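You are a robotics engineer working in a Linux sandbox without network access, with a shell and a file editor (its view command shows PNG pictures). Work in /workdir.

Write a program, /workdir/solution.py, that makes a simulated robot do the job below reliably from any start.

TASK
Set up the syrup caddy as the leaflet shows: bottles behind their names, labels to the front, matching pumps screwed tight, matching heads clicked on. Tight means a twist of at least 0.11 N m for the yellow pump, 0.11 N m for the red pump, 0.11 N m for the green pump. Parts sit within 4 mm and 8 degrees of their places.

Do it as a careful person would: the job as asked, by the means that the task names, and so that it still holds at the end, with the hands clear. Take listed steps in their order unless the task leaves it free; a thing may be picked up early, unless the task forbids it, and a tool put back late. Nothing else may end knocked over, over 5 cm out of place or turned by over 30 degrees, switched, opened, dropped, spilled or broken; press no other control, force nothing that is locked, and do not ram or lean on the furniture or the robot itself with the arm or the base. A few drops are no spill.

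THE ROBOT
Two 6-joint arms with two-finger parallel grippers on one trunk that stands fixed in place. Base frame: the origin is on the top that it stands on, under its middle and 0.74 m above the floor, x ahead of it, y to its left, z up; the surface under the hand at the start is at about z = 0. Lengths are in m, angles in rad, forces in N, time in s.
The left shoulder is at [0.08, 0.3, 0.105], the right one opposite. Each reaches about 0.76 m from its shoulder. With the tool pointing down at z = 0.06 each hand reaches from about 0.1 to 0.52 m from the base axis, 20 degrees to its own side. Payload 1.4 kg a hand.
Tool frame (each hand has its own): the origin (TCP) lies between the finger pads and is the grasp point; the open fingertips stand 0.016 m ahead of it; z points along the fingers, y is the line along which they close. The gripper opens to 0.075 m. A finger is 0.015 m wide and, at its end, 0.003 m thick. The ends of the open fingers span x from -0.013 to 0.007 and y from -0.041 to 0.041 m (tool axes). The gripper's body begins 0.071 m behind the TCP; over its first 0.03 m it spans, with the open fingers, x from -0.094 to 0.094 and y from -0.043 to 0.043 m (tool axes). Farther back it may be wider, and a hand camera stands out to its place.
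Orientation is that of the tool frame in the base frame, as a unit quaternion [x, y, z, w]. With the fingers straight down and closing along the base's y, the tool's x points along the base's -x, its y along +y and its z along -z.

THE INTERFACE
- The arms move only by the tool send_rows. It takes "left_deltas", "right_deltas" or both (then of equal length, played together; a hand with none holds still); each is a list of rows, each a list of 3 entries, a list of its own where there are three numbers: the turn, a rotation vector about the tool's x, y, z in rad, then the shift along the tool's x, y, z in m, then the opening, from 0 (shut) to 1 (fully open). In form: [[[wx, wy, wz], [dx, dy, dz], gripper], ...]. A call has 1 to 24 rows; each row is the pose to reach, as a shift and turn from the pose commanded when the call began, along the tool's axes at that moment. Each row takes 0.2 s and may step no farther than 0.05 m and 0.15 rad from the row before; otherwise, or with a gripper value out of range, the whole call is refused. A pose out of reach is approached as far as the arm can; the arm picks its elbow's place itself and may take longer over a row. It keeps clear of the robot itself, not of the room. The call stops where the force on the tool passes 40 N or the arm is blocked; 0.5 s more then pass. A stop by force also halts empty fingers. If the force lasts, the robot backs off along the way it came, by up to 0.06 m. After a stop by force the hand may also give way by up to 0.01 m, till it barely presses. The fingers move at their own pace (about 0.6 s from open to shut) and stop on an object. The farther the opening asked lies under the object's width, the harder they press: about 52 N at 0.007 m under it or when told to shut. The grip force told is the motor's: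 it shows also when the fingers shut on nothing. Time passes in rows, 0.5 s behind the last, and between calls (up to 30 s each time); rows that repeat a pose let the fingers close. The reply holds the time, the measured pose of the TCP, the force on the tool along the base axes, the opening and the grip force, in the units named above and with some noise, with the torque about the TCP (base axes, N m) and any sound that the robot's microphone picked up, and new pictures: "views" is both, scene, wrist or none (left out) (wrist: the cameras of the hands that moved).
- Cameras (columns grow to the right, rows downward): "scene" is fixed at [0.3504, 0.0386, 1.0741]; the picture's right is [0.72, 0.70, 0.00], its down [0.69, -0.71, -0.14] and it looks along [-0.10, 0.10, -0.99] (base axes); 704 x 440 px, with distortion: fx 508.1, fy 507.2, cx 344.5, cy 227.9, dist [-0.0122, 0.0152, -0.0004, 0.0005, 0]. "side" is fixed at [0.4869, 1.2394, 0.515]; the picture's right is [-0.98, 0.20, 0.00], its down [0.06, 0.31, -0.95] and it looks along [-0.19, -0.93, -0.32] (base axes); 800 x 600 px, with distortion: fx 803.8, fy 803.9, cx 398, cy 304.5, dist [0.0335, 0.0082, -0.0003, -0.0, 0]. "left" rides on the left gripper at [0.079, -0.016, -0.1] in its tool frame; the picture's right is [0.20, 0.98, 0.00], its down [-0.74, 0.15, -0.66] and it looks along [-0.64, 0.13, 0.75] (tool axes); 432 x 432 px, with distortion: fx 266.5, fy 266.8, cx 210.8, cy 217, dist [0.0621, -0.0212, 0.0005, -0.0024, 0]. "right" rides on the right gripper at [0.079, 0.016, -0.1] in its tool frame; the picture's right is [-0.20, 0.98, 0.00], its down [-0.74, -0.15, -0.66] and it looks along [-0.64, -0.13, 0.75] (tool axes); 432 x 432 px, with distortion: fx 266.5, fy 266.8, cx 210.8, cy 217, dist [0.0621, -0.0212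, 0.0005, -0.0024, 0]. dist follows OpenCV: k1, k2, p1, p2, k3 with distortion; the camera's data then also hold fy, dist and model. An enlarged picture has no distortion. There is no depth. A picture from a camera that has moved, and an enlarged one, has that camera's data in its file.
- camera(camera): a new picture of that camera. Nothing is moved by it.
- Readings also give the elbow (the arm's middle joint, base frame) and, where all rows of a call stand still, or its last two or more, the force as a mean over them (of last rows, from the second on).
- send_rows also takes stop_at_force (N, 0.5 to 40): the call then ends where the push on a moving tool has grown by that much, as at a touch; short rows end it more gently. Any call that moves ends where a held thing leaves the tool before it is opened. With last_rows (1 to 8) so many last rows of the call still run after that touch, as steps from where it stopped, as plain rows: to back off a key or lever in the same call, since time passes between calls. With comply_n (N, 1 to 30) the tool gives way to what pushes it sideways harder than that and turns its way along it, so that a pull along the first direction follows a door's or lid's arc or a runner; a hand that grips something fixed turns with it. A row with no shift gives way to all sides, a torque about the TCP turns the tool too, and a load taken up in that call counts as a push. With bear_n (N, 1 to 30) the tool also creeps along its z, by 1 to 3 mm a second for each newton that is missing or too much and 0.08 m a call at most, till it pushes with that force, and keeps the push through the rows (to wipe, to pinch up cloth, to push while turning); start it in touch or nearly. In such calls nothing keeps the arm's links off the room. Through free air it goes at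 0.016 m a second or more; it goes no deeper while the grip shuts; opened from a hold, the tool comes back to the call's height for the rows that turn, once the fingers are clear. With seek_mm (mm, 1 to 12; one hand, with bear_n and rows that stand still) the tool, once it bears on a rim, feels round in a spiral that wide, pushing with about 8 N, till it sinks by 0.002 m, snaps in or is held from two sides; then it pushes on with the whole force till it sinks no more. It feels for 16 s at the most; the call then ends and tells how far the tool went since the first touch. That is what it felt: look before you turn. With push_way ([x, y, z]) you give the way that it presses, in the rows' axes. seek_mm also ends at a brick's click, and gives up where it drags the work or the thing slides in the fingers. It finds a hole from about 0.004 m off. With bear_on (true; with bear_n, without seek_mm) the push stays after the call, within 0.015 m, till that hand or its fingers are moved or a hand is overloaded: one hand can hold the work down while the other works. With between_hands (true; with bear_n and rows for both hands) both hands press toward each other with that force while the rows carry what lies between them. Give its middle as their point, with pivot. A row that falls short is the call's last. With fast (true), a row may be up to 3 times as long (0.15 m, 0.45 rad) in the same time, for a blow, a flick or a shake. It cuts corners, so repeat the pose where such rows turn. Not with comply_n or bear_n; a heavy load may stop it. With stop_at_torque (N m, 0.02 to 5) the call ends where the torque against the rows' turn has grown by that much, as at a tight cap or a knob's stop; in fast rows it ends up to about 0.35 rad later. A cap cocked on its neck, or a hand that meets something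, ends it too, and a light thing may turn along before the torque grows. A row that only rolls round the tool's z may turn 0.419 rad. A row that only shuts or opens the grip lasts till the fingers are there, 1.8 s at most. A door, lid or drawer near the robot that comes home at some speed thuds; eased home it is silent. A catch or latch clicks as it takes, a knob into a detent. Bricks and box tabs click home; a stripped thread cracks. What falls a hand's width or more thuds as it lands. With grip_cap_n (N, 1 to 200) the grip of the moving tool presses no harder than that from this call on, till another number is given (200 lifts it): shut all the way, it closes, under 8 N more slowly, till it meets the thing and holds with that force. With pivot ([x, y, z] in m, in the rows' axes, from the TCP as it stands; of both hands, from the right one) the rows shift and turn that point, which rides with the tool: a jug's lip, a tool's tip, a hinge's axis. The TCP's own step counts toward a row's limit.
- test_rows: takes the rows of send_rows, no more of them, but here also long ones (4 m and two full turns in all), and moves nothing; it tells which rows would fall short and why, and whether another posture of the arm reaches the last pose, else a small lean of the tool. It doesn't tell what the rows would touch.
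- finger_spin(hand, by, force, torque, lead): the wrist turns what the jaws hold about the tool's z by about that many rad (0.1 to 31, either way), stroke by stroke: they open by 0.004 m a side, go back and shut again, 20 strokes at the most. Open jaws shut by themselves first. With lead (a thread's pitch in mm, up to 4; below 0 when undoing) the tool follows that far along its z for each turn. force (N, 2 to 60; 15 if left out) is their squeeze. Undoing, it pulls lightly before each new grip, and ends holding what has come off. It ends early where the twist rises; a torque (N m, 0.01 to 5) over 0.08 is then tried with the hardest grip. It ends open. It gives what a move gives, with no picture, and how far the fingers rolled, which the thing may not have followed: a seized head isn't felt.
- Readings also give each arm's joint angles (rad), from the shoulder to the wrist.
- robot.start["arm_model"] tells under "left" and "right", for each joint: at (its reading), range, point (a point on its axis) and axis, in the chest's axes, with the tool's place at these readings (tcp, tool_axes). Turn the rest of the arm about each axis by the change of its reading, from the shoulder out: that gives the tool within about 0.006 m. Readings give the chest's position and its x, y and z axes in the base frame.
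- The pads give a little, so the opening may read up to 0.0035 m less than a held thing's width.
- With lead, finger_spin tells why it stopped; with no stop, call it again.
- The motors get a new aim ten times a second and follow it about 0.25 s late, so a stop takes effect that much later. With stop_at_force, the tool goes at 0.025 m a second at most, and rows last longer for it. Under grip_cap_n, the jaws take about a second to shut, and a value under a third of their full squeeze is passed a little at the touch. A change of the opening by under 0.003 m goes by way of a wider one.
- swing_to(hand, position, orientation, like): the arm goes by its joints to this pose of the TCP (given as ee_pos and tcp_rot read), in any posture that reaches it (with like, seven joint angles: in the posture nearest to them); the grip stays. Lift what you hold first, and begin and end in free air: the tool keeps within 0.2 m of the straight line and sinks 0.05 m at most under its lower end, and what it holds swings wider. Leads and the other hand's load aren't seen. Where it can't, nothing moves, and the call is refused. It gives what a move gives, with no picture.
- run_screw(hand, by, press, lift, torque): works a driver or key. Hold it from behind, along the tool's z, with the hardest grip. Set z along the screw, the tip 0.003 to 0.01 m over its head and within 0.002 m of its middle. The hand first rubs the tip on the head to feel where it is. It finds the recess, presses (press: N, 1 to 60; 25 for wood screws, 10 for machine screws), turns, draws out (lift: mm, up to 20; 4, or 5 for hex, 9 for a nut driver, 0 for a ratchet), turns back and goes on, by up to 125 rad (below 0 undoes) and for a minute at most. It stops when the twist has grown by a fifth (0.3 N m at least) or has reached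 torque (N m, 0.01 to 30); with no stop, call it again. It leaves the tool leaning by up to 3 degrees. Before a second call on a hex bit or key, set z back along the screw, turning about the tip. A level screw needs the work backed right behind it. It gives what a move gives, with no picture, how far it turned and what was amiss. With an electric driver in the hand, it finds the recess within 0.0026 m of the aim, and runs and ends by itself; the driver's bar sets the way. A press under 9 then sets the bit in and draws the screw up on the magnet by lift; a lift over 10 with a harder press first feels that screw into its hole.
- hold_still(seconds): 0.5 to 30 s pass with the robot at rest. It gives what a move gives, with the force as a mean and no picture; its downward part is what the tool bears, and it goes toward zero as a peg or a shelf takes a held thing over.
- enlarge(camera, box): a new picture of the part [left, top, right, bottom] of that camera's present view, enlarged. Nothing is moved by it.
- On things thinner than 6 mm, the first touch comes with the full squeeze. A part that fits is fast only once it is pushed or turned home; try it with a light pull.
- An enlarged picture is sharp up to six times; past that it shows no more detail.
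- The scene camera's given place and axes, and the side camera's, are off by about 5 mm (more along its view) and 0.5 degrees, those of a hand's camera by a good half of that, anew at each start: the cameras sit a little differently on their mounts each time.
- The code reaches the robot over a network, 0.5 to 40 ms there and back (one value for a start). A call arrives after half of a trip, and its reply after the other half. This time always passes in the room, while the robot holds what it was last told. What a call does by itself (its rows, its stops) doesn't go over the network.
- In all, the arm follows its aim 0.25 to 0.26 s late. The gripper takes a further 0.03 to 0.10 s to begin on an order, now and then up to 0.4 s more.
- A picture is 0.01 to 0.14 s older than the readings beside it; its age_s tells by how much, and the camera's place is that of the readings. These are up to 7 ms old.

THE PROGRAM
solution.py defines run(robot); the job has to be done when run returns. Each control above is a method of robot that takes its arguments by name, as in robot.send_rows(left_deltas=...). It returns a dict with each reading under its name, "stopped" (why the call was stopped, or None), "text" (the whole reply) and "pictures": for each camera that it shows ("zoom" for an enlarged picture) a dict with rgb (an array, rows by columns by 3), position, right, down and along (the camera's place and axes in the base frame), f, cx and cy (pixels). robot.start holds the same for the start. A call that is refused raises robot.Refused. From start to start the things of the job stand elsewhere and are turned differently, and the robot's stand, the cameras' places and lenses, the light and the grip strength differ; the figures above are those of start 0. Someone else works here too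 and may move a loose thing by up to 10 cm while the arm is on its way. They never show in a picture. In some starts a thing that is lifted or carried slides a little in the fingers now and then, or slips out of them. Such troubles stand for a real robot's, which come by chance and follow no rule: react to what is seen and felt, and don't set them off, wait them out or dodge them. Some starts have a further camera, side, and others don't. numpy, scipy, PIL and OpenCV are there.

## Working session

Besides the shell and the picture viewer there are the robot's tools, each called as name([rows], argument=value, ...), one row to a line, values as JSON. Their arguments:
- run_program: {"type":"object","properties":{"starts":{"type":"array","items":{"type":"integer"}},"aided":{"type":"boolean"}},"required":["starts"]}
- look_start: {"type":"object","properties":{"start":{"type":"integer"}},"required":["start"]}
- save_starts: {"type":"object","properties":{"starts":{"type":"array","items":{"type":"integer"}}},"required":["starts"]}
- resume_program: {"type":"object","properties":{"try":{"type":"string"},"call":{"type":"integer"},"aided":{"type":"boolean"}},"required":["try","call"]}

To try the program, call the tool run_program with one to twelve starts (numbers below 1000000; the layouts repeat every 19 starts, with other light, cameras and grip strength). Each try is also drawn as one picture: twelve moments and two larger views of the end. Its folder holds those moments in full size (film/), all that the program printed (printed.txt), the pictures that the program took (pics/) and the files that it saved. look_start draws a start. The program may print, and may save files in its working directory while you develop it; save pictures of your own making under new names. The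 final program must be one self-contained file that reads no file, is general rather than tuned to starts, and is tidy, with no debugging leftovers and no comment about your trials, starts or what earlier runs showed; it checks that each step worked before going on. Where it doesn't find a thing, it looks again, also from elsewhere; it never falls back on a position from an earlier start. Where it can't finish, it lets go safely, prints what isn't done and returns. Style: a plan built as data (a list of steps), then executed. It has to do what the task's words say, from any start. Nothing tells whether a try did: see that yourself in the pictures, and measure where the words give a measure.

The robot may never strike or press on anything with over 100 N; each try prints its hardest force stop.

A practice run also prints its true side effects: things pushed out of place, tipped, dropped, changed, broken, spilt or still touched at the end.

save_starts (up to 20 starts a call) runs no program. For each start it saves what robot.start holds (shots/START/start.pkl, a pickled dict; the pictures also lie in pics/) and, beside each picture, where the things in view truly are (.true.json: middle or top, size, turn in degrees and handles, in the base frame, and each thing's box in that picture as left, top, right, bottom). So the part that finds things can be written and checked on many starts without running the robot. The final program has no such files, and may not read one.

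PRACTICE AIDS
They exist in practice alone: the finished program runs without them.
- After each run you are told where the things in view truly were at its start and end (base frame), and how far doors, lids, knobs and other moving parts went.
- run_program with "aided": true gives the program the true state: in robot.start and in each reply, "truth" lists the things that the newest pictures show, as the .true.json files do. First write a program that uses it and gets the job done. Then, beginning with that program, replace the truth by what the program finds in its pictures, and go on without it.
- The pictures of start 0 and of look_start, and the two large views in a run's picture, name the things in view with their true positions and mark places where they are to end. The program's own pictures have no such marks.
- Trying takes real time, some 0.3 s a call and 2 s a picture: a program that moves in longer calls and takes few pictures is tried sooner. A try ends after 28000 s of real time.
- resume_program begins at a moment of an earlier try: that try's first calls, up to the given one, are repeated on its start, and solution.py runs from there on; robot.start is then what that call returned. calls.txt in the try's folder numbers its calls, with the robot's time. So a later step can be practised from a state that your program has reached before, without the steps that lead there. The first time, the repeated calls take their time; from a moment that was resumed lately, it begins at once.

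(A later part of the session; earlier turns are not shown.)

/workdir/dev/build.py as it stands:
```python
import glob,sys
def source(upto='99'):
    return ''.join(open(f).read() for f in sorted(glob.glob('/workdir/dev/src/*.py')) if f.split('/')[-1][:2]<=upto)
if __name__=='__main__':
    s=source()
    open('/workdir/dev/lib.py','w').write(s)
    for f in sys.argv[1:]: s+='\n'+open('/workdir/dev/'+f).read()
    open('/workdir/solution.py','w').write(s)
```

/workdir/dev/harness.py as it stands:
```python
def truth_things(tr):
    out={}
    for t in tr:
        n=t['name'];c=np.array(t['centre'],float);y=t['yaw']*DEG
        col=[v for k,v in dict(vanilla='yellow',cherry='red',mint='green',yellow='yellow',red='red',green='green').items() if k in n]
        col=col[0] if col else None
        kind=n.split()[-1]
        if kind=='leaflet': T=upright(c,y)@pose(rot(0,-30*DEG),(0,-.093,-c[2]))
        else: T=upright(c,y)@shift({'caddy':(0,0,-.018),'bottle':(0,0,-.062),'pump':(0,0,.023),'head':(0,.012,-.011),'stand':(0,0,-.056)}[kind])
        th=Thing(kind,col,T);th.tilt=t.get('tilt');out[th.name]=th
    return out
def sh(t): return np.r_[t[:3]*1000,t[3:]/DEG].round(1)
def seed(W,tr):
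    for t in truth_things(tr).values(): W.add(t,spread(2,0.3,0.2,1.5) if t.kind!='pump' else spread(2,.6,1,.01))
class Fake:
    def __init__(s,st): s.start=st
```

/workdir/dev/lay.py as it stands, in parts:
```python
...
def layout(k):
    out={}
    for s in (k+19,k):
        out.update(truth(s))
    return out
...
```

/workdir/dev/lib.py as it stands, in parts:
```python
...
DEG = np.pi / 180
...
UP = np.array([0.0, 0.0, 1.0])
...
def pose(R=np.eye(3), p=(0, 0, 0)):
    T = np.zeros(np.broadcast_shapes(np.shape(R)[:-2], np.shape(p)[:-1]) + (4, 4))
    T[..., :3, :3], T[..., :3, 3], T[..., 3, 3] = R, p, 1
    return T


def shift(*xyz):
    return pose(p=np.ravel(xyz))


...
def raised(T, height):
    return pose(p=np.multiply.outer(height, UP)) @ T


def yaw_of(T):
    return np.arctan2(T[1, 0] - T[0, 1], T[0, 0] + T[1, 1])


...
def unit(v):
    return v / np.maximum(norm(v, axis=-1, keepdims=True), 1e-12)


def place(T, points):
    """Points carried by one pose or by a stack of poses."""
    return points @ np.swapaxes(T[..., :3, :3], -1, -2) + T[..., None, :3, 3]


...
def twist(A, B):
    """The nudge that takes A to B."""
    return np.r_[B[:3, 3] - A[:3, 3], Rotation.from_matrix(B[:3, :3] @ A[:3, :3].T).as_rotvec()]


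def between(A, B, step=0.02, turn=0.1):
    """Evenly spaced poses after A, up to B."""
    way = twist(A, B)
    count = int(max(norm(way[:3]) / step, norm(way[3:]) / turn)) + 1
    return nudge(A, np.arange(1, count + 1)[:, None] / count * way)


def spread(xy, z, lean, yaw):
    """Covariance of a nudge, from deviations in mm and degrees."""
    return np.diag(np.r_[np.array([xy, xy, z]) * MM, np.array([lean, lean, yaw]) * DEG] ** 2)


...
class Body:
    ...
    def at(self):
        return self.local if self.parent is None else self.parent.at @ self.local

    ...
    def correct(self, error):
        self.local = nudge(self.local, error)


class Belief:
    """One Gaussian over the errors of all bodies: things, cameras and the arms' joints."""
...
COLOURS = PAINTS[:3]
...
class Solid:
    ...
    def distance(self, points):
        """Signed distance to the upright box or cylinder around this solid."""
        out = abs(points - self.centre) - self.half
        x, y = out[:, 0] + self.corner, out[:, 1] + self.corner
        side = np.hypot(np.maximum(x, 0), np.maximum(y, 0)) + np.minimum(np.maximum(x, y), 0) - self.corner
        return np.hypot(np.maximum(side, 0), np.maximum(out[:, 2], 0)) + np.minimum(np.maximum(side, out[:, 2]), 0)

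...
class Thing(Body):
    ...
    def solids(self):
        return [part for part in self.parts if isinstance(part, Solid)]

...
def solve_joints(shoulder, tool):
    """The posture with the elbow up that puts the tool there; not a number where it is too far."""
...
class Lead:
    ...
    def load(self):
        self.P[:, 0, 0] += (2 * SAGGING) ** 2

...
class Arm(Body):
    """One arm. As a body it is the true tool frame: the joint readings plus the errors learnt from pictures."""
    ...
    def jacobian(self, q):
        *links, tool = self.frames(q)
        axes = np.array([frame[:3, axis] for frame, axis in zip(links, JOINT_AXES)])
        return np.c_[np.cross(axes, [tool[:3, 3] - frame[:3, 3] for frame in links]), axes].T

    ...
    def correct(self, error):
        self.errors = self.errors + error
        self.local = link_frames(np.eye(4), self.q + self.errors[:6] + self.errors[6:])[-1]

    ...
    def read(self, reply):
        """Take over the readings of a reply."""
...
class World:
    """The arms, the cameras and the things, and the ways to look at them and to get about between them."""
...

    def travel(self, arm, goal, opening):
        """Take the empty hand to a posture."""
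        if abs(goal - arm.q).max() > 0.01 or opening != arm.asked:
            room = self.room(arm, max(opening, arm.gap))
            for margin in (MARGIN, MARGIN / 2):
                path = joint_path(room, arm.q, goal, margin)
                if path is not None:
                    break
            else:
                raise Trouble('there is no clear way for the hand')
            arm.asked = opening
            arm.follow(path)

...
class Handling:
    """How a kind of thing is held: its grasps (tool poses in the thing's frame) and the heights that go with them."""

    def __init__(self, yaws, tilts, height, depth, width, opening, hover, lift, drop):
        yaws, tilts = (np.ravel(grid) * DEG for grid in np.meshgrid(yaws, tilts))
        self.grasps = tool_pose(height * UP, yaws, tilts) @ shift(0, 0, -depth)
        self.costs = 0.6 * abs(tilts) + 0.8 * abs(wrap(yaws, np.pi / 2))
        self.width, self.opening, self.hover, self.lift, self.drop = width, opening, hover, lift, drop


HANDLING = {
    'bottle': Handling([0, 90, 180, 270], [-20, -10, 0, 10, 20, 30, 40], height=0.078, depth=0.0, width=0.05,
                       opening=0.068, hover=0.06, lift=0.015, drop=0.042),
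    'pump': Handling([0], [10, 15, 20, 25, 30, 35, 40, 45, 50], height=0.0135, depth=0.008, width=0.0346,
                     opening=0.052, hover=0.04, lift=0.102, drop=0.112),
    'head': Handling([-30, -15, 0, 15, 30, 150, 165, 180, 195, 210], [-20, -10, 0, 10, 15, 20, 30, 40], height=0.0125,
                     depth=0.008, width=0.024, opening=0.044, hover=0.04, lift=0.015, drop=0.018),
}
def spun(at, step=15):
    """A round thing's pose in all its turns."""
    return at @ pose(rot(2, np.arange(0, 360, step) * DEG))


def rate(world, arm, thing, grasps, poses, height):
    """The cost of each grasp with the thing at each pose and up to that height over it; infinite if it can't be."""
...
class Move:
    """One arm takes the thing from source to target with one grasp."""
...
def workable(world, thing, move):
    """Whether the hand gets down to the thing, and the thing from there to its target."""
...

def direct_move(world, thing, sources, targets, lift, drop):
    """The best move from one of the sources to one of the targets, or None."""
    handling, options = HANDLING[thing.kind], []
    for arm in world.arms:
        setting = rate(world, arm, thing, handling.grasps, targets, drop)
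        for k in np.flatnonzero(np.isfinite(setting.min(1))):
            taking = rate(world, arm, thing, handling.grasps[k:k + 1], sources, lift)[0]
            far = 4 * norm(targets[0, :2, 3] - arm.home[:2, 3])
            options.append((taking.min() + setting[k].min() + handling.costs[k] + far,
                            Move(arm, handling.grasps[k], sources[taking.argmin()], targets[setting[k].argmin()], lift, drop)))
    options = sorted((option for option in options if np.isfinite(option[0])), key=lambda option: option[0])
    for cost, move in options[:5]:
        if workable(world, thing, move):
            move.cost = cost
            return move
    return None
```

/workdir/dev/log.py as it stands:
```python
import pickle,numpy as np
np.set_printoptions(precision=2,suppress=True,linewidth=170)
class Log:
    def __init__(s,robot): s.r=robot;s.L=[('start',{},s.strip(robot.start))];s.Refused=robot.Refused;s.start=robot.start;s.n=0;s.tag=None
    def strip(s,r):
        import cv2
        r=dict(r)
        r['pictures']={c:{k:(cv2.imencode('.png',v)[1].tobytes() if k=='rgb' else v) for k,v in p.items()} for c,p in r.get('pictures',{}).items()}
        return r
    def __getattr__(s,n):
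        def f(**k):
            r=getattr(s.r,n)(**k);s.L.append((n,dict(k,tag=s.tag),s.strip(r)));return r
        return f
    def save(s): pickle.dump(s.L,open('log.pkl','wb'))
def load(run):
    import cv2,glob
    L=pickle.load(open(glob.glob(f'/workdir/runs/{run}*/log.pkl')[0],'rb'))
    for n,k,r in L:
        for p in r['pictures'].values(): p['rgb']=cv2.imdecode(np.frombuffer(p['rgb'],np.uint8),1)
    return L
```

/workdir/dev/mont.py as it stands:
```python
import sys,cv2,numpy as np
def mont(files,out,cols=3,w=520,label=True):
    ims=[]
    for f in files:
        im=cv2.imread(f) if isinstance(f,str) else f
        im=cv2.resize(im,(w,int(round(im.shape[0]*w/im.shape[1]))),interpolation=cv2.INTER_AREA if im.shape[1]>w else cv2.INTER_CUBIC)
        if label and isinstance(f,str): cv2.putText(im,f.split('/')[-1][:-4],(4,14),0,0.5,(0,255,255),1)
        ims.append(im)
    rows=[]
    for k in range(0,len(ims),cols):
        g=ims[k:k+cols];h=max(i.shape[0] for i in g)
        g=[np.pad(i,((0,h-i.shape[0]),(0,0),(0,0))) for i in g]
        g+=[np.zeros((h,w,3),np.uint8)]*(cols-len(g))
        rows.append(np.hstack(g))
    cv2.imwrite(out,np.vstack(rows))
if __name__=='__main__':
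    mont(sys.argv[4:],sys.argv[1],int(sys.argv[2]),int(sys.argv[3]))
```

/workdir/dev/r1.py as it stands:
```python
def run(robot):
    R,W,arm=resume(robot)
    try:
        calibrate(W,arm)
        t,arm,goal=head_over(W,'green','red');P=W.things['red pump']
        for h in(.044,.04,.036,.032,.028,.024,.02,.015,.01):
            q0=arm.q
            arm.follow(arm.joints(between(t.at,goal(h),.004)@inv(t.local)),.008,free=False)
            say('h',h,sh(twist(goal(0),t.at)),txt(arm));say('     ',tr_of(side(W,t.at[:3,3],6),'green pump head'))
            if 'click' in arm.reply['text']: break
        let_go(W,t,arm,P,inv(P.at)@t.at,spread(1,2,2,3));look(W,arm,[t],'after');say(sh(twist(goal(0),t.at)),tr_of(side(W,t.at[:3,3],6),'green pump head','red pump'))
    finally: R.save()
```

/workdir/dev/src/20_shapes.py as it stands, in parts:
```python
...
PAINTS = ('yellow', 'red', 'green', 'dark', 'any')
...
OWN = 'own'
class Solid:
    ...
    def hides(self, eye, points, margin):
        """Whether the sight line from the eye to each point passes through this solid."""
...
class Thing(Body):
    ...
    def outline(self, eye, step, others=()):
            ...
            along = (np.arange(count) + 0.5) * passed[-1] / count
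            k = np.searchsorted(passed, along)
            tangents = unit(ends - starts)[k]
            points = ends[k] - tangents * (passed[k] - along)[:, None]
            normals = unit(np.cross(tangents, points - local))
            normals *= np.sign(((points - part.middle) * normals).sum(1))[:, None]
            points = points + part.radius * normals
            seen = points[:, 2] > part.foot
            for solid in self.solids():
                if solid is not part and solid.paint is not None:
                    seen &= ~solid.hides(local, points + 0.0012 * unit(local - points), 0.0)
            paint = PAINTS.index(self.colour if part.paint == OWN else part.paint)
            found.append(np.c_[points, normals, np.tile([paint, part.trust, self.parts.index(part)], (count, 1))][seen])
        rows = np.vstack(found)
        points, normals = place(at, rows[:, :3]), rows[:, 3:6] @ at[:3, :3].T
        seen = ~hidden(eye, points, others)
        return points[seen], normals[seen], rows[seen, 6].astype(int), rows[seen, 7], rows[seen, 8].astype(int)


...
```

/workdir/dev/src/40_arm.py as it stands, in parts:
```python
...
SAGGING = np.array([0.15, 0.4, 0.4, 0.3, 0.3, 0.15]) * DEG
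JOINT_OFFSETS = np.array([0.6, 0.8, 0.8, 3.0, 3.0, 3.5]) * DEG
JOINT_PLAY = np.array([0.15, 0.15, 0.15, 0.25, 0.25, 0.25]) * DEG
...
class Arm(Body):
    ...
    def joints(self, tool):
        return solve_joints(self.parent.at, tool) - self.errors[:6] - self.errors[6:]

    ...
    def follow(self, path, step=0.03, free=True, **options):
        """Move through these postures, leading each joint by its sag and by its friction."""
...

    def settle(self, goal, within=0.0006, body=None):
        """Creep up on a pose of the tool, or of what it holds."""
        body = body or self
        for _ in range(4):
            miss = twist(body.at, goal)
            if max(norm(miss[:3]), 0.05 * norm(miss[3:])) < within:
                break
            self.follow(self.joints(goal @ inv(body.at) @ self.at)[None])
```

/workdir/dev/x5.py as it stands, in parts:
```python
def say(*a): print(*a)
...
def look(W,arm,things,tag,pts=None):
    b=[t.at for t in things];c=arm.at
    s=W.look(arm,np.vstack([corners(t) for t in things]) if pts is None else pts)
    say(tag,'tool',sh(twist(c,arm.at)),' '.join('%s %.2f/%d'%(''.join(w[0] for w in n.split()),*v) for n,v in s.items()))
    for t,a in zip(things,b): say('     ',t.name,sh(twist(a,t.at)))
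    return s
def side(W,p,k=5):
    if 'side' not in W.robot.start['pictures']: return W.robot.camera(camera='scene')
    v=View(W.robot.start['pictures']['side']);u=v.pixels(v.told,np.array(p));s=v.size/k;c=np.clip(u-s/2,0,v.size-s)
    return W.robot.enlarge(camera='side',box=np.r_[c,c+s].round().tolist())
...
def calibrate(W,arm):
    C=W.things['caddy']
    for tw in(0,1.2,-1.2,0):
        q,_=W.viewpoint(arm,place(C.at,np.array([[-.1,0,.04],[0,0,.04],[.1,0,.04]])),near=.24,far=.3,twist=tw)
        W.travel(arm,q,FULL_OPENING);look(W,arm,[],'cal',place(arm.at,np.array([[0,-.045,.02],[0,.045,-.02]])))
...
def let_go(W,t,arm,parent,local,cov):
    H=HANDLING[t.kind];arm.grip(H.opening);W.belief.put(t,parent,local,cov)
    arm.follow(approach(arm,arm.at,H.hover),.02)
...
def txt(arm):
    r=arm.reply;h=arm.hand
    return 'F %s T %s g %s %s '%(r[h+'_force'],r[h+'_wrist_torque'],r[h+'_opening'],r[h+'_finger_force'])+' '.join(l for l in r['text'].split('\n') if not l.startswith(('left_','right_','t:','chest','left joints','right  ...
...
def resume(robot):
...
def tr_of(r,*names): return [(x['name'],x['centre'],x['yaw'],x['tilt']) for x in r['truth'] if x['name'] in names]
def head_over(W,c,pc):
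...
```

```bash
cd /workdir; cat > dev/p2.py <<'E'
import sys,pickle,time;sys.path.insert(0,'dev')
from lib import *
from lay import layout
exec(open('dev/harness.py').read())
np.set_printoptions(precision=2,suppress=True,linewidth=170)
yaws=list(range(-180,180,15));tilts=[-20,-10,0,10,20,30,40]
H=Handling(yaws,tilts,0.0125,.008,.024,.044,.04,.015,.018)
for k in map(int,sys.argv[1:]):
    W=World(Fake(pickle.load(open(f'shots/{k}/start.pkl','rb'))));seed(W,layout(k).values())
    for a in W.arms: a.q=np.array([1.2*a.side,-.5,1.5,1.3,0,0]);a.correct(0)
    C=W.things['caddy'].at
    for i,c in enumerate(COLOURS):
        W.things[c+' bottle'].local=C@shift((i-1)*.09,0,.009);W.things[c+' pump'].local=C@shift((i-1)*.09,0,.119)
    for i,c in enumerate(COLOURS):
        t=W.things[c+' head'];goal=C@shift((i-1)*.09,0,.119+.036);cols=[]
        for a in W.arms:
            cols+=[np.isfinite(rate(W,a,t,H.grasps,p[None],h)).reshape(len(tilts),-1) for p,h in((t.at,.015),(goal,.018))]
        print(k,c,(t.at[:2,3]*1000).round(),round(yaw_of(t.at)/DEG),'   L src | L dst | R src | R dst')
        for j,tl in enumerate(tilts): print('%4d'%tl,' | '.join(''.join('#' if v else '.' for v in m[j]) for m in cols))
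E
python3 dev/p2.py 8 5
```

```text
8 yellow [114.  16.] -150    L src | L dst | R src | R dst
 -20 ........................ | ....#......##........... | ...................#.... | ........................
 -10 .................##..... | ...........#............ | ........................ | ........................
   0 ..................#..... | ........................ | ........................ | ........................
  10 ........................ | .................####### | ........................ | ........................
  20 ........................ | #...............######## | ........................ | ........................
  30 ........................ | #..............######### | ........................ | ........................
  40 ........................ | #..............######### | .....###................ | ........................
8 red [ 97. -59.] -123    L src | L dst | R src | R dst
 -20 .....................#.# | ...#......#............. | .....................#.. | ........................
 -10 ....................#### | ........................ | ........................ | ........................
   0 ..............##....###. | ........................ | ......................#. | ........................
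  10 .....................#.. | ...............#######.. | ........................ | ........................
  20 ........................ | ..............#########. | ........................ | ........................
  30 .........##............. | ..............#########. | ...#.................... | #####..................#
  40 .........##............. | ..............#########. | .####................... | ######................##
8 green [56. 93.] -144    L src | L dst | R src | R dst
 -20 .......#................ | .##.....##.............. | ........................ | ..........#.......#.....
 -10 ........................ | ........................ | ........................ | ........................
   0 ........................ | ........................ | ........................ | ........................
  10 ........................ | ..............#######... | ........................ | ........................
  20 ........................ | .............#########.. | ........................ | ######.................#
  30 .............#.......... | .............#########.. | ........................ | #######...............##
  40 ............##...##..... | .............#########.. | ........................ | #######...............##
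5 yellow [136. 198.] -179    L src | L dst | R src | R dst
 -20 ...............##....... | ....##.......#.......... | ........................ | ........................
 -10 ................#....... | .....#.................. | ........................ | ........................
   0 ........................ | ........................ | ........................ | ........................
  10 ........................ | ...................##### | ........................ | ........................
  20 ........................ | ##...............####### | ........................ | ........................
  30 ........................ | ##..............######## | .......##............... | ........................
  40 ........................ | ##..............######## | .....####............... | ........................
5 red [164.  35.] -152    L src | L dst | R src | R dst
 -20 ..............##........ | ....#......##........... | ......##................ | ........................
 -10 .##...........###....... | ........................ | .....####............... | ........................
   0 ..........#######....... | ........................ | ..#######............... | ........................
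  10 .#.........#...##....... | .................####### | .#######................ | ........................
  20 ...........#...##...#... | #...............######## | ..######............##.. | ........................
  30 ................#####... | #...............######## | ..###.##............##.. | ........................
  40 ................#####... | #...............######## | ..###..#.............#.. | ........................
5 green [140.  -5.] -125    L src | L dst | R src | R dst
 -20 #............#####...... | ...#......#............. | .................#...... | ........................
 -10 .............#####...... | ........................ | ###..............#...... | ........................
   0 .............#####...... | ........................ | ####.................... | ........................
  10 .............#####....#. | ...............#######.. | #####................... | ........................
  20 ..........########...... | ...............########. | ########..........#..... | ........................
  30 ..........########...... | ..............########## | #######................. | ####....................
  40 .............#####...... | ...............########. | #######................# | ######................##
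```

```bash
cd /workdir; python3 - <<'E'
p='/workdir/dev/src/70_grasps.py';s=open(p).read()
s=s.replace("""Handling([-30, -15, 0, 15, 30, 150, 165, 180, 195, 210], [-20, -10, 0, 10, 15, 20, 30, 40], height=0.0125,
                     depth=0.008,""","""Handling([55, 66, 78, 90, 102, 114, 125, -108, -90, -72], [-35, -25, -15, -7, 0, 8, 14, 20, 30, 40],
                     height=0.0125, depth=0.008,""")
a=s.index('def direct_move')
s=s[:a]+'''def direct_move(world, thing, sources, targets, lift, drop):
    """The best move from one of the sources to one of the targets, or None."""
    handling, moves = HANDLING[thing.kind], []
    for arm in world.arms:
        setting = rate(world, arm, thing, handling.grasps, targets, drop)
        able = np.isfinite(setting.min(1))
        taking = rate(world, arm, thing, handling.grasps[able], sources, lift)
        far = 4 * norm(targets[0, :2, 3] - arm.home[:2, 3])
        for grasp, cost, take, put in zip(handling.grasps[able], handling.costs[able], taking, setting[able]):
            moves.append(Move(arm, grasp, sources[take.argmin()], targets[put.argmin()], lift, drop,
                              take.min() + put.min() + cost + far))
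    return first_workable(world, thing, moves)


def first_workable(world, thing, moves):
    moves = sorted((move for move in moves if np.isfinite(move.cost)), key=lambda move: move.cost)
    return next((move for move in moves[:6] if workable(world, thing, move)), None)


def detour(world, thing, sources, targets, lift, drop, later=None):
    """The best move to a free spot from which the target can be reached, now or in a later world; or None."""
    handling, later = HANDLING[thing.kind], later or world
    spots = world.free_spots(thing, later)
    poses = (pose(p=spots)[:, None] @ spun(np.eye(4), 30)).reshape(-1, 4, 4)
    onward, moves = np.full(len(poses), np.inf), []
    for arm in world.arms:
        ending = rate(later, arm, thing, handling.grasps, targets, drop).min(1) + handling.costs
        ending += 4 * norm(targets[0, :2, 3] - arm.home[:2, 3])
        for k in [k for k in np.argsort(ending)[:4] if np.isfinite(ending[k])]:
            onward = np.minimum(onward, ending[k] + rate(later, arm, thing, handling.grasps[[k]], poses, handling.lift)[0])
    onward += 1.5 * norm(poses[:, :2, 3] - sources[0, :2, 3], axis=1)
    best = np.argsort(onward)[:min(160, np.isfinite(onward).sum())]
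    for arm in world.arms if len(best) else []:
        taking = rate(world, arm, thing, handling.grasps, sources, lift)
        starting = taking.min(1) + 0.5 * handling.costs
        for k in [k for k in np.argsort(starting)[:12] if np.isfinite(starting[k])]:
            costs = starting[k] + rate(world, arm, thing, handling.grasps[[k]], poses[best], handling.lift)[0] + onward[best]
            moves.append(Move(arm, handling.grasps[k], sources[taking[k].argmin()], poses[best[costs.argmin()]], lift,
                              handling.lift, costs.min()))
    return first_workable(world, thing, moves)
'''
s=s.replace('''lift, drop):
        self.arm, self.grasp, self.source, self.target, self.lift, self.drop = arm, grasp, source, target, lift, drop
''','''lift, drop, cost):
        self.arm, self.grasp, self.source, self.target = arm, grasp, source, target
        self.lift, self.drop, self.cost = lift, drop, cost
''')
open(p,'w').write(s)
p='/workdir/dev/src/60_world.py';s=open(p).read()
s=s.replace('''    def travel(''','''    def free_spots(self, thing, later):
        """Places on the table, amid the things and the arms' feet, with room around them now and later."""
        standing = [other for world in (self, later) for other in world.things.values() if other.name != thing.name]
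        planes = ConvexHull([body.at[:2, 3] for body in standing + [arm.parent for arm in self.arms]]).equations
        spots = np.mgrid[0:0.6:0.035, -0.6:0.6:0.035, 0:1].reshape(3, -1).T
        spots = spots[(spots[:, :2] @ planes[:, :2].T + planes[:, 2]).max(1) < 0.05]
        for arm in self.arms:
            spots = spots[norm(spots[:, :2] - arm.home[:2, 3], axis=1) > 0.14]
        for other in standing + self.fixtures:
            for solid in other.solids():
                spots = spots[solid.distance(place(inv(other.at), spots + 0.01 * UP)) > 0.055]
        return spots

    def travel(''')
open(p,'w').write(s)
E
cat > dev/p1.py <<'E'
import sys,pickle,time,copy;sys.path.insert(0,'dev')
from lib import *
from lay import layout
exec(open('dev/harness.py').read())
np.set_printoptions(precision=2,suppress=True,linewidth=170)
f=lambda m:'---------' if m is None else '%s%3.0f/%3.1f'%(m.arm.hand[0],np.arcsin((m.grasp[:3,2]@np.cross(m.grasp[:3,1],UP)))/DEG,m.cost)
for k in map(int,sys.argv[1:]) if sys.argv[1:] else range(19):
    W=World(Fake(pickle.load(open(f'shots/{k}/start.pkl','rb'))));seed(W,layout(k).values());t0=time.time()
    for a in W.arms: a.q=np.array([1.2*a.side,-.5,1.5,1.3,0,0]);a.correct(0)
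    C=W.things['caddy'].at;s=''
    for kind,z in(('bottle',.009),('pump',.009+.116),('head',.009+.11+.036)):
        H=HANDLING[kind];s+=' |'
        for i,c in enumerate(COLOURS):
            t=W.things[f'{c} {kind}'];goal=C@shift((i-1)*.09,0,z)
            a=(W,t,spun(t.at) if kind=='pump' else t.at[None],spun(goal) if kind=='pump' else goal[None],H.lift,H.drop)
            m=direct_move(*a)
            if m is None:
                m=detour(*a);s+=' ['+f(m)+']'
                if m: m=direct_move(W,t,m.target[None],*a[3:])
            if kind=='head' or s[-1]==']' or m is None: s+=' '+f(m)
            t.local=goal if kind!='pump' else raised(goal,-.006)
    print('%2d'%k,s,'%.0fs'%(time.time()-t0))
E
python3 dev/build.py; python3 dev/p1.py
```

```text
 0  | | | [l  0/2.5] l 14/1.9 l 40/2.7 r 40/3.7 3s
 1  | | | r 30/2.4 r 14/2.0 r 14/2.2 2s
 2  | | | l 20/2.2 l  8/2.9 l 14/2.4 2s
 3  | | | [l  0/3.5] l 20/2.1 l 14/1.9 [r  0/2.4] l 14/1.6 3s
 4  | | | l 14/2.3 l 14/2.0 l 14/2.2 2s
 5  | | | [l -7/3.3] l 20/2.3 l 30/2.0 l 20/2.0 3s
 6  | | | [---------] --------- l 14/1.8 l 20/1.4 2s
 7  | | | l 40/3.4 l 30/2.3 l 20/2.2 2s
 8  | | | [---------] --------- l  8/3.1 l 40/2.3 6s
 9  | [l  0/1.9] l  0/1.5 | | l 20/2.1 l 14/1.8 l 40/2.1 3s
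10  | | | l 40/3.1 l 20/1.9 l 40/2.7 2s
11  | | | l 20/2.1 l 14/1.8 l 14/1.7 2s
12  | | | l 14/2.1 l 14/2.2 l 40/2.5 2s
13  | | | l 30/2.7 [r -7/3.2] l 14/1.9 l 30/2.6 2s
14  | | | l 20/2.8 l 14/2.1 l 20/2.4 2s
15  | [r 30/1.8] l  0/1.5 | | l 40/2.3 l 14/2.2 [---------] --------- 3s
16  | | | [---------] --------- l 40/2.2 l 14/1.6 5s
17  | [l 30/1.7] --------- | | [l  0/3.1] l 20/2.1 [l  0/2.5] l 14/1.8 l 14/1.9 11s
18  | | | l 40/3.0 l 40/2.8 l 40/2.7 2s
```

```bash
cd /workdir; python3 dev/build.py log.py harness.py x5.py r1.py
```

```text
(no output)
```

resume_program(try="011_start8", call=180, aided=true)

```text
start 8: the program ran to its end; ended at 412 s after 68 calls; force stops 0; side effects: none; picture: runs/013_start8/film.png
truly, at the start (base frame, m): small vanilla bottle middle [0.392, 0.26, 0.062], turned -153.0 degrees; small cherry bottle middle [0.353, 0.099, 0.062], turned -7.0 degrees; small mint bottle middle [0.503, 0.131, 0.062], turned -98.0 degrees; yellow pump middle [0.218, -0.133, 0.089], turned -120.0 degrees; yellow pump head middle [0.108, 0.026, 0.011], turned -150.0 degrees; red pump middle [0.279, -0.026, 0.089], turned -120.0 degrees; red pump head middle [0.087, -0.052, 0.011], turned -123.0 degrees; green pump middle [0.249, -0.08, 0.089], turned -120.0 degrees; green pump head middle [0.049, 0.103, 0.011], turned -144.0 degrees; syrup caddy middle [0.244, 0.145, 0.018], turned -135.0 degrees; pump stand middle [0.249, -0.08, 0.056], turned -120.0 degrees; syrup leaflet middle [0.572, -0.053, 0.133], turned -131.0 degrees
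truly, at the end (base frame, m): small vanilla bottle middle [0.307, 0.208, 0.071], turned -135.0 degrees; small cherry bottle middle [0.244, 0.144, 0.071], turned -135.0 degrees; small mint bottle middle [0.18, 0.081, 0.071], turned -133.0 degrees; yellow pump middle [0.218, -0.133, 0.089], turned -120.0 degrees; yellow pump head middle [0.108, 0.026, 0.011], turned -150.0 degrees; red pump middle [0.244, 0.144, 0.096], turned -103.0 degrees; red pump head middle [0.087, -0.052, 0.011], turned -123.0 degrees; green pump middle [0.249, -0.08, 0.089], turned -120.0 degrees; green pump head middle [0.235, 0.153, 0.165], turned -134.0 degrees; syrup caddy middle [0.244, 0.145, 0.018], turned -135.0 degrees; pump stand middle [0.249, -0.08, 0.056], turned -120.0 degrees; syrup leaflet middle [0.572, -0.053, 0.133], turned -131.0 degrees
 -0.1 -0.1  0.7  0.1  0.3] gap 0.0229
over tool [-0.4 -0.1  0.9  0.1 -0.2 -0.3] yb 0.80/79 rb 0.74/15 gb 0.83/62 yp 0.83/56 rp 0.93/129 gp 0.94/80 gh 0.43/105 c 1.00/8 s 0.81/240 f 0.81/100
      green head [-0.3 -0.   0.9  0.2 -0.2 -0.3]
      red pump [ 0.   1.   0.   0.   0.1 -0.3]
over tool [ 0.6  0.6 -0.4  0.1  0.1  0.3] yb 0.80/92 rb 0.60/23 gb 0.70/84 yp 0.63/38 rp 0.94/139 gp 0.93/80 gh 0.42/105 c 0.83/11 s 0.80/244 f 0.87/97
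      green head [ 0.6  0.6 -0.4  0.1  0.1  0.3]
      red pump [ 0.1  0.   0.   0.   0.  -0.2]
miss [-0.  -0.2 -0.3  0.   0.2 -0.1]
     green head true-est [-1.  -0.5 -0.4  1. ] tilt 0 est lean 0.2 true [244. 145. 168.]
     red pump true-est [-1.7 -0.9 -0.  32.9] tilt 0 est lean 0.4 true [243. 144. 119.]
h 0.044 [-1.5 -1.1 45.3 -0.4 -0.1 -0.3] F [1.1, -0.3, 0.9] T [0.05, -0.01, 0.0] g 0.0229 55.1 
      [('green pump head', [0.233, 0.152, 0.175], -135.0, 0)]
h 0.04 [ 0.6  0.  42.  -0.1 -0.4  0. ] F [-0.6, -0.1, 0.6] T [0.01, 0.04, -0.01] g 0.0229 54.9 
      [('green pump head', [0.235, 0.152, 0.171], -135.0, 0)]
h 0.036 [ 0.5  0.2 38.3 -0.4 -0.4  0.1] F [0.7, -0.7, 1.1] T [-0.01, 0.01, 0.02] g 0.0229 55.3 
      [('green pump head', [0.234, 0.152, 0.167], -135.0, 0)]
h 0.032 [ 0.9 -0.2 35.5 -0.2 -0.5  0. ] F [-0.2, 0.6, 2.8] T [0.05, 0.06, 0.0] g 0.0229 55.3 
      [('green pump head', [0.235, 0.152, 0.165], -134.0, 0)]
h 0.028 [ 1.9 -0.9 35.7 -0.9 -1.3 -0. ] F [0.2, 0.6, 3.7] T [0.03, 0.05, 0.03] g 0.0229 54.8 
      [('green pump head', [0.236, 0.151, 0.165], -135.0, 1)]
h 0.024 [ 4.8 -4.3 36.4 -1.8 -2.3 -0.2] F [-1.8, 1.5, 5.2] T [0.03, 0.07, -0.01] g 0.0229 55.2 
      [('green pump head', [0.239, 0.149, 0.166], -135.0, 3)]
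h 0.02 [ 6.2 -4.4 36.  -1.9 -2.5 -0.2] F [-1.5, 0.8, 7.4] T [0.08, 0.03, 0.01] g 0.0229 55.2 
      [('green pump head', [0.24, 0.148, 0.166], -135.0, 3)]
h 0.015 [11.  -9.1 36.  -3.4 -4.2 -0.1] F [-2.1, 1.0, 7.9] T [0.06, 0.06, -0.02] g 0.0229 54.7 
      [('green pump head', [0.244, 0.144, 0.167], -135.0, 6)]
h 0.01 [11.3 -9.2 35.6 -3.7 -4.6 -0.2] F [-1.9, 1.9, 9.3] T [0.05, 0.06, 0.02] g 0.0229 55.2 
      [('green pump head', [0.244, 0.144, 0.167], -135.0, 6)]
after tool [-0.2 -0.4  0.2  0.  -0.  -0.2] yb 0.80/117 rb 0.62/27 gb 0.73/103 yp 0.66/47 rp 0.90/132 gp 0.92/102 gh 0.46/107 c 0.97/9 s 0.86/312 f 0.94/148
      green head [-0.6  0.  -3.6  1.   0.1 -3.6]
[10.6 -9.3 32.  -2.8 -4.4 -3.9] [('red pump', [0.244, 0.144, 0.096], -103.0, 0), ('green pump head', [0.235, 0.153, 0.165], -134.0, 0)]
```

```bash
cd /workdir; ls runs/013_start8/pics | tail -32 | tr '\n' ' '; grep -c . runs/013_start8/calls.txt; grep -i -E "click|sound|heard" runs/01[013]_start8/calls.txt runs/013_start8/printed.txt | head; python3 - <<'E'
import sys;sys.path.insert(0,'dev')
from log import load
from mont import mont
L=load('013')
z=[(i,k.get('camera')) for i,(n,k,r) in enumerate(L) if n=='enlarge'];print(z)
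S=[i for i,c in z if c=='side'];Hh=[i for i,c in z if c=='left']
g=lambda i:L[i][2]['pictures']['zoom']['rgb'][:,:,::-1]
mont([g(S[0]),g(S[-2]),g(S[-1]),g(Hh[-4]),g(Hh[-2]),g(Hh[-1])],'dev/m.png',3,560)
print(L[S[4]-1][2]['text'][-300:])
E
```

```text
255_zoom.json 255_zoom.png 260_left.json 260_left.png 261_zoom.json 261_zoom.png 264_zoom.json 264_zoom.png 266_zoom.json 266_zoom.png 268_zoom.json 268_zoom.png 270_zoom.json 270_zoom.png 272_zoom.json 272_zoom.png 274_zoom.json 274_zoom.png 277_zoom.json 277_zoom.png 279_zoom.json 279_zoom.png 281_zoom.json 281_zoom.png 283_zoom.json 283_zoom.png 286_left.json 286_left.png 287_zoom.json 287_zoom.png 288_zoom.json 288_zoom.png 248
[(9, 'left'), (12, 'left'), (15, 'left'), (18, 'left'), (21, 'left'), (28, 'left'), (31, 'left'), (37, 'left'), (40, 'side'), (42, 'side'), (44, 'side'), (46, 'side'), (48, 'side'), (50, 'side'), (52, 'side'), (54, 'side'), (56, 'side'), (58, 'side'), (62, 'left'), (63, 'side')]
075
right_finger_force: 0.1
right_joint angles: [-1.206, -0.515, 0.0, 1.499, 1.3, 1.569, -0.005]
right_elbow: [0.021, -0.1971, 0.335]
left joints allow a turn about the tool's z of: [2.094, -2.269]
chest position: [-0.0, 0.0002, 0.1049]
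chest axes: [[1.0, 0.0, 0.0], [0.0, 1.0, 0.0], [0.0, 0.0, 1.0]]
```

View /workdir/dev/m.png

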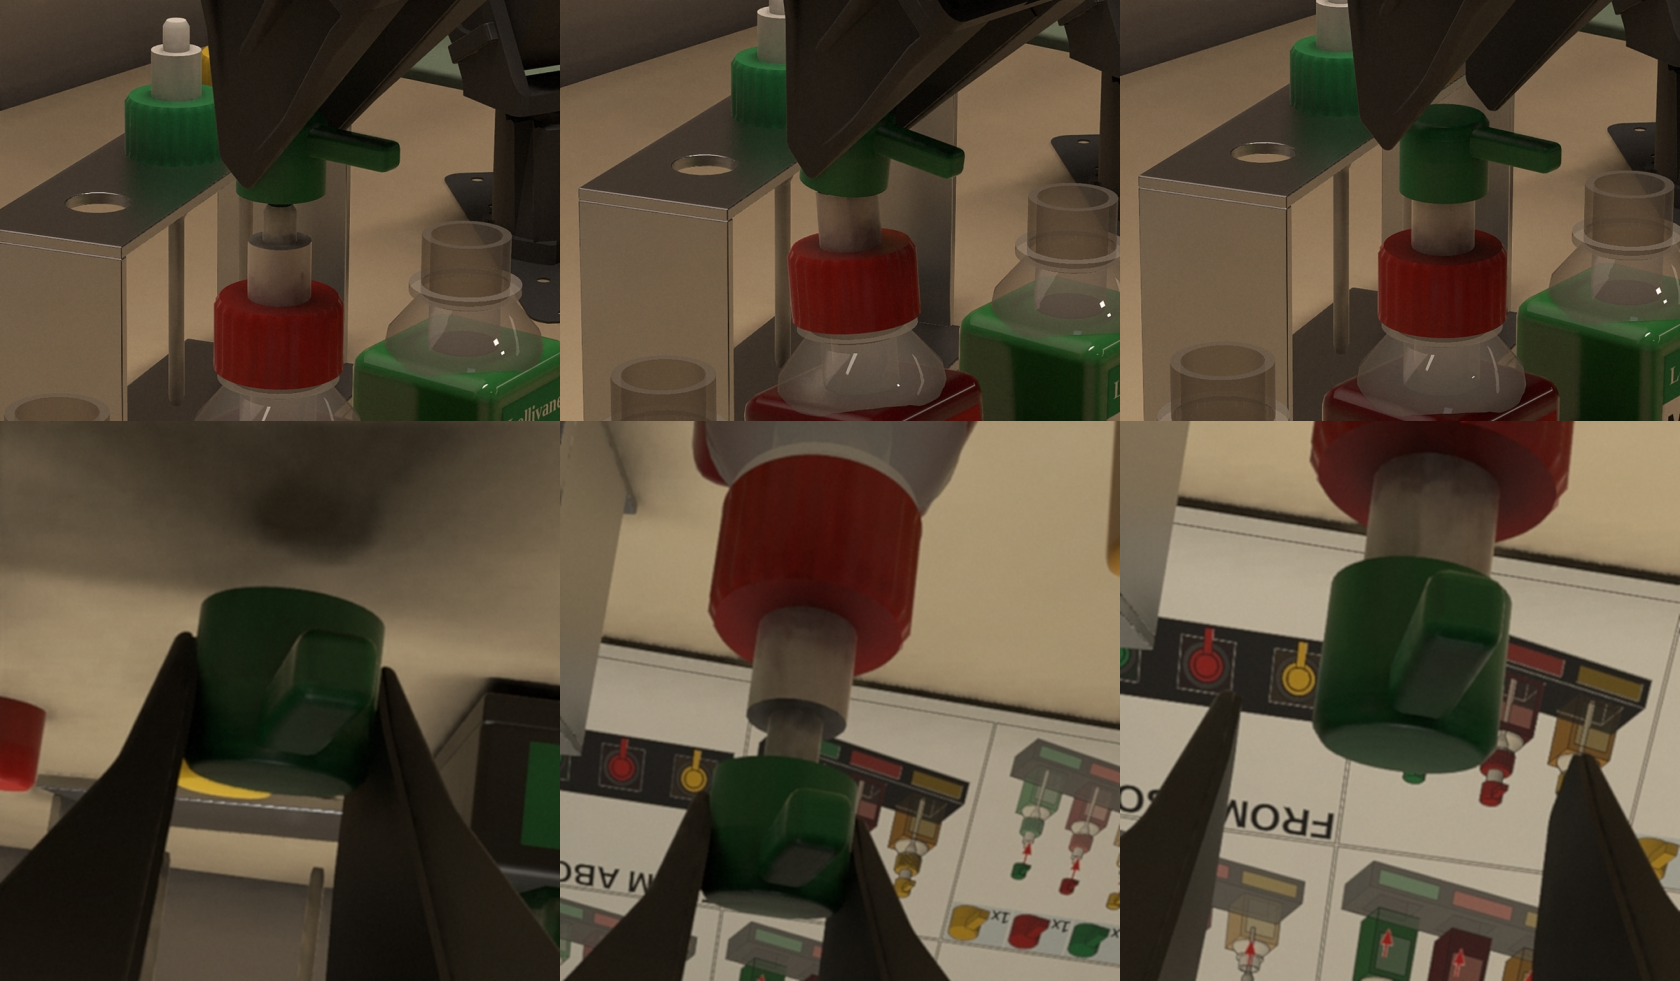

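```bash
cd /workdir; cat > dev/t.py <<'E'
import sys,pickle,glob;sys.path.insert(0,'dev')
from lib import *
exec(open('dev/harness.py').read())
np.set_printoptions(precision=2,suppress=True,linewidth=170,sign=' ')
import log
X=[];Y=[];tags=[]
for run in('013','010'):
  L=log.load(run);a=Arm(Fake(log.load('010')[0][2]),'left',Belief())
  for i,(n,k,r) in enumerate(L):
    if n=='swing_to' and k['hand']=='left': a.aim=pose(Rotation.from_quat(k['orientation']).as_matrix(),k['position'])
    if 'left_deltas' not in k: continue
    w,d,g=k['left_deltas'][-1];a.aim=a.aim@pose(Rotation.from_rotvec(w).as_matrix(),d);a.read(r);c=solve_joints(a.home,a.aim)
    F=np.r_[r.get('left_mean force',r['left_force']),r['left_wrist_torque']];tau=a.jacobian(a.q).T@F;X.append(c-a.q);Y.append(tau)
    if run=='013' and i>40: print(i,(c-a.q)/DEG,tau,F[:3])
X=np.array(X);Y=np.array(Y)
for j in range(6):
    p=np.polyfit(X[:,j],Y[:,j],1);print(j,p,np.std(Y[:,j]-np.polyval(p,X[:,j])).round(3),np.std(Y[:,j]).round(3))
print([k for k in r if k.startswith('left')])
E
python3 dev/t.py
```

```text
41 [ 0.33 -0.11  0.36 -0.33 -0.23 -0.29] [ 0.16 -0.12 -0.45 -0.27  0.14 -0.06] [ 1.04  0.02  0.97]
43 [ 0.3   0.39  0.64 -0.37  0.02 -0.38] [ 0.03 -0.13 -0.2  -0.01 -0.    0.  ] [-0.03  0.22  0.72]
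45 [ 0.14 -0.13  0.5  -0.28 -0.36 -0.14] [-0.01 -0.18 -0.51 -0.29 -0.03  0.03] [ 0.49 -0.59  1.1 ]
47 [ 0.08  0.37  0.91 -0.51  0.04 -0.08] [ 0.1  -0.66 -0.97 -0.15  0.04 -0.01] [-0.31  0.79  3.18]
49 [-0.04  0.19  1.13 -0.24 -0.36  0.02] [ 0.03 -0.87 -1.39 -0.36 -0.02  0.04] [-0.33  0.29  4.12]
51 [ 0.08  1.12  1.4   0.67 -0.29 -0.08] [-0.04 -1.23 -1.74 -0.32 -0.09  0.02] [-1.18  0.85  5.42]
53 [-0.11  0.94  2.18  1.08  0.38  0.18] [-0.07 -1.68 -2.31 -0.42 -0.08  0.01] [-1.84  1.08  7.2 ]
55 [-0.01  1.45  1.86  2.36  0.37 -0.18] [-0.06 -1.94 -2.8  -0.66 -0.11  0.  ] [-1.61  1.11  8.28]
57 [-0.1   1.73  2.5   2.7   0.52  0.02] [-0.07 -2.35 -3.31 -0.74 -0.13  0.05] [-2.34  1.46  9.82]
59 [ 0.01  0.29  0.42  0.32 -0.05 -0.15] [ 0.06 -0.65 -0.96 -0.26  0.03 -0.01] [-0.25  0.47  2.75]
60 [ 0.14  0.52 -1.21  0.72 -0.32 -0.13] [-0.05  0.27  0.63  0.29  0.01  0.02] [-0.67  0.07 -1.57]
0 [-8.05  0.02] 0.08 0.088
1 [-23.48   0.1 ] 0.516 0.569
2 [-50.93  -0.02] 0.387 0.787
3 [-2.73 -0.02] 0.324 0.326
4 [-3.59 -0.01] 0.066 0.071
5 [-1.36 -0.  ] 0.038 0.038
[]
```

```bash
cd /workdir; python3 - <<'E'
p='/workdir/dev/src/40_arm.py';s=open(p).read()
s=s.replace("JOINT_OFFSETS =","STIFFNESS = np.array([80, 80, 80, 10, 10, 10.0])\nJOINT_OFFSETS =")
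s=s.replace('''    def settle(''','''    def straining(self, q, force):
        """The posture to ask for so that the tool, held at q, pushes straight down with this force."""
        return q - force * self.jacobian(q)[2] / STIFFNESS

    def settle(''')
open(p,'w').write(s)
p='/workdir/dev/src/20_shapes.py';s=open(p).read()
a=s.index("            for solid in self.solids():\n                if solid is not part");b=s.index("        rows = np.vstack(found)")
s=s[:a]+'''            paints = np.full(count, PAINTS.index(self.colour if part.paint == OWN else part.paint))
            trusts = np.full(count, part.trust)
            for solid in self.solids():
                if solid is not part and solid.paint is not None:
                    seen &= ~solid.hides(local, points + 0.0012 * unit(local - points), 0.0)
                    if solid.paint == part.paint == OWN:
                        same = solid.hides(local, local + 2 * (points - local), 0.0005)
                        paints[same], trusts[same] = PAINTS.index('any'), 0.1 * part.trust
            found.append(np.c_[points, normals, paints, trusts, np.full(count, self.parts.index(part))][seen])
'''+s[b:]
open(p,'w').write(s)
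E
cat > dev/r1.py <<'E'
def run(robot):
    R,W,arm=resume(robot)
    try:
        calibrate(W,arm)
        t,arm,goal=head_over(W,'red','red');P=W.things['red pump']
        for h in(.042,.036):
            arm.follow(arm.joints(between(t.at,goal(h),.004)@inv(t.local)),.008,free=False)
            say('h',h,sh(twist(goal(0),t.at)),txt(arm))
        q=arm.joints(goal(.0355)@inv(t.local))
        for F in(5,10,15,20,27):
            arm.follow(arm.straining(q,F)[None],.008,free=False)
            say('F',F,sh(twist(goal(0),t.at)),txt(arm));say('     ',tr_of(side(W,t.at[:3,3],6),'red pump head'))
            if 'click' in arm.reply['text']: break
        arm.follow(q[None],.008,free=False)
        arm.follow(arm.straining(q,-1.5)[None],.008,free=False);say('pull',sh(twist(goal(0),t.at)),txt(arm))
        arm.follow(arm.joints(goal(.042)@inv(t.local))[None],.008,free=False);say('pull',sh(twist(goal(0),t.at)),txt(arm));say('     ',tr_of(side(W,t.at[:3,3],6),'red pump head','red pump'))
        arm.follow(q[None],.008,free=False)
        let_go(W,t,arm,P,inv(P.at)@t.at,spread(1,2,2,3));look(W,arm,[t],'after');say(sh(twist(goal(0),t.at)),tr_of(side(W,t.at[:3,3],6),'red pump head','red pump'))
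    finally: R.save()
E
python3 dev/build.py log.py harness.py x5.py r1.py
```

```text
(no output)
```

resume_program(try="011_start8", call=180, aided=true)

```text
start 8: the program ran to its end; ended at 418 s after 68 calls; force stops 0; side effects: none; picture: runs/014_start8/film.png
truly, at the start (base frame, m): small vanilla bottle middle [0.392, 0.26, 0.062], turned -153.0 degrees; small cherry bottle middle [0.353, 0.099, 0.062], turned -7.0 degrees; small mint bottle middle [0.503, 0.131, 0.062], turned -98.0 degrees; yellow pump middle [0.218, -0.133, 0.089], turned -120.0 degrees; yellow pump head middle [0.108, 0.026, 0.011], turned -150.0 degrees; red pump middle [0.279, -0.026, 0.089], turned -120.0 degrees; red pump head middle [0.087, -0.052, 0.011], turned -123.0 degrees; green pump middle [0.249, -0.08, 0.089], turned -120.0 degrees; green pump head middle [0.049, 0.103, 0.011], turned -144.0 degrees; syrup caddy middle [0.244, 0.145, 0.018], turned -135.0 degrees; pump stand middle [0.249, -0.08, 0.056], turned -120.0 degrees; syrup leaflet middle [0.572, -0.053, 0.133], turned -131.0 degrees
truly, at the end (base frame, m): small vanilla bottle middle [0.307, 0.208, 0.071], turned -135.0 degrees; small cherry bottle middle [0.244, 0.145, 0.071], turned -135.0 degrees; small mint bottle middle [0.18, 0.081, 0.071], turned -133.0 degrees; yellow pump middle [0.218, -0.133, 0.089], turned -120.0 degrees; yellow pump head middle [0.108, 0.026, 0.011], turned -150.0 degrees; red pump middle [0.244, 0.145, 0.096], turned -103.0 degrees; red pump head middle [0.236, 0.154, 0.165], turned -136.0 degrees; green pump middle [0.249, -0.08, 0.089], turned -120.0 degrees; green pump head middle [0.049, 0.103, 0.011], turned -144.0 degrees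; syrup caddy middle [0.244, 0.145, 0.018], turned -135.0 degrees; pump stand middle [0.249, -0.08, 0.056], turned -120.0 degrees; syrup leaflet middle [0.572, -0.053, 0.133], turned -131.0 degrees
-0.4 -0.3 -0.4]
  gap 0.0227 55.0 miss [ 0.1  0.3  0.2  0.1  0.1 -0.1]
held tool [-1.5 -0.  -0.2 -0.   0.1 -0.2] yh 0.97/115 rh 0.97/80 c 1.00/17 s 0.61/100 f 0.71/95
      red head [-1.2 -0.   0.7  0.5  1.2  1.1]
     hold [-0.4 -0.  -0.8 -0.7  1.1 -1.1] gap 0.0227
over tool [-0.  -0.5  0.4 -0.  -0.1 -0.3] yb 0.76/104 rb 0.81/41 gb 0.75/57 rp 0.91/144 rh 0.95/80 c 0.96/70 s 0.81/275 f 0.74/95
      red head [ 0.1 -0.5  0.4  0.1 -0.  -0.2]
      red pump [-0.1  0.5 -0.1  0.   0.1  0.1]
over tool [ 0.5  0.3  0.1  0.  -0.1  0.1] yb 0.76/103 rb 0.84/41 gb 0.76/62 rp 0.92/133 rh 0.95/80 c 0.94/71 s 0.80/265 f 0.74/95
      red head [ 0.6  0.3  0.1  0.1 -0.   0.1]
      red pump [-0.  -0.  -0.1  0.   0.1  0.1]
miss [-0.   0.5 -0.4  0.2  0.2  0.1]
     red head true-est [-2.   2.1 -1.3 -0.6] tilt 1 est lean 0.3 true [243. 145. 167.]
     red pump true-est [-2.2  0.2  0.1 32.4] tilt 0 est lean 0.6 true [243. 144. 119.]
h 0.042 [ 0.2 -0.5 44.9 -0.4 -0.4 -0.1] F [1.4, -0.5, 1.6] T [0.04, 0.05, -0.02] g 0.0227 55.1 
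h 0.036 [ 0.3 -0.6 42.3 -0.5 -0.6 -0.1] F [0.9, -1.2, 3.4] T [0.02, 0.01, 0.03] g 0.0227 55.0 
F 5 [ 0.9 -0.1 39.9 -0.3 -0.6 -0.1] F [0.0, -0.2, 7.9] T [0.02, 0.0, 0.0] g 0.0227 55.2 
      [('red pump head', [0.235, 0.153, 0.169], -136.0, 2)]
F 10 [ 0.6 -0.2 35.8 -0.2 -0.3 -0.2] F [-0.1, 0.4, 10.1] T [0.06, 0.01, -0.01] g 0.0227 54.9 heard: snap
      [('red pump head', [0.235, 0.153, 0.165], -136.0, 2)]
F 15 [ 0.4 -0.4 35.5 -0.1 -0.2 -0.3] F [-0.2, 0.4, 14.4] T [-0.01, 0.02, 0.01] g 0.0227 54.9 
      [('red pump head', [0.235, 0.153, 0.164], -136.0, 2)]
F 20 [ 1.1  0.4 34.3  0.2 -0.  -0.2] F [-0.6, 1.5, 20.3] T [0.07, -0.05, 0.01] g 0.0227 54.7 
      [('red pump head', [0.235, 0.153, 0.164], -136.0, 2)]
F 27 [-0.1  0.6 30.7  0.7  0.6 -0.3] F [1.5, -0.6, 25.3] T [0.06, -0.03, 0.0] g 0.0227 55.3 
      [('red pump head', [0.235, 0.153, 0.164], -136.0, 2)]
pull [-0.2  0.1 36.4 -0.2 -0.1 -0.2] F [-0.4, -0.7, -3.1] T [-0.05, 0.01, 0.02] g 0.0227 55.3 
pull [-1.3  1.2 38.1  0.   0.3 -0.2] F [-1.9, 0.9, -3.8] T [-0.04, 0.04, 0.0] g 0.0227 54.9 
      [('red pump', [0.242, 0.146, 0.097], -103.0, 0), ('red pump head', [0.234, 0.155, 0.167], -136.0, 1)]
after tool [-0.3 -0.4 -0.3  0.1  0.1 -0. ] yb 0.75/99 rb 0.65/39 gb 0.71/42 rp 0.94/87 rh 0.91/117 c 1.00/60 s 0.79/275 f 0.99/148
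      red head [ 0.1 -0.2 -0.4 -0.2  0.9  0.5]
[ 0.5 -0.1 35.7 -0.1  0.9  0.4] [('red pump', [0.244, 0.145, 0.096], -103.0, 0), ('red pump head', [0.236, 0.154, 0.165], -136.0, 1)]
```

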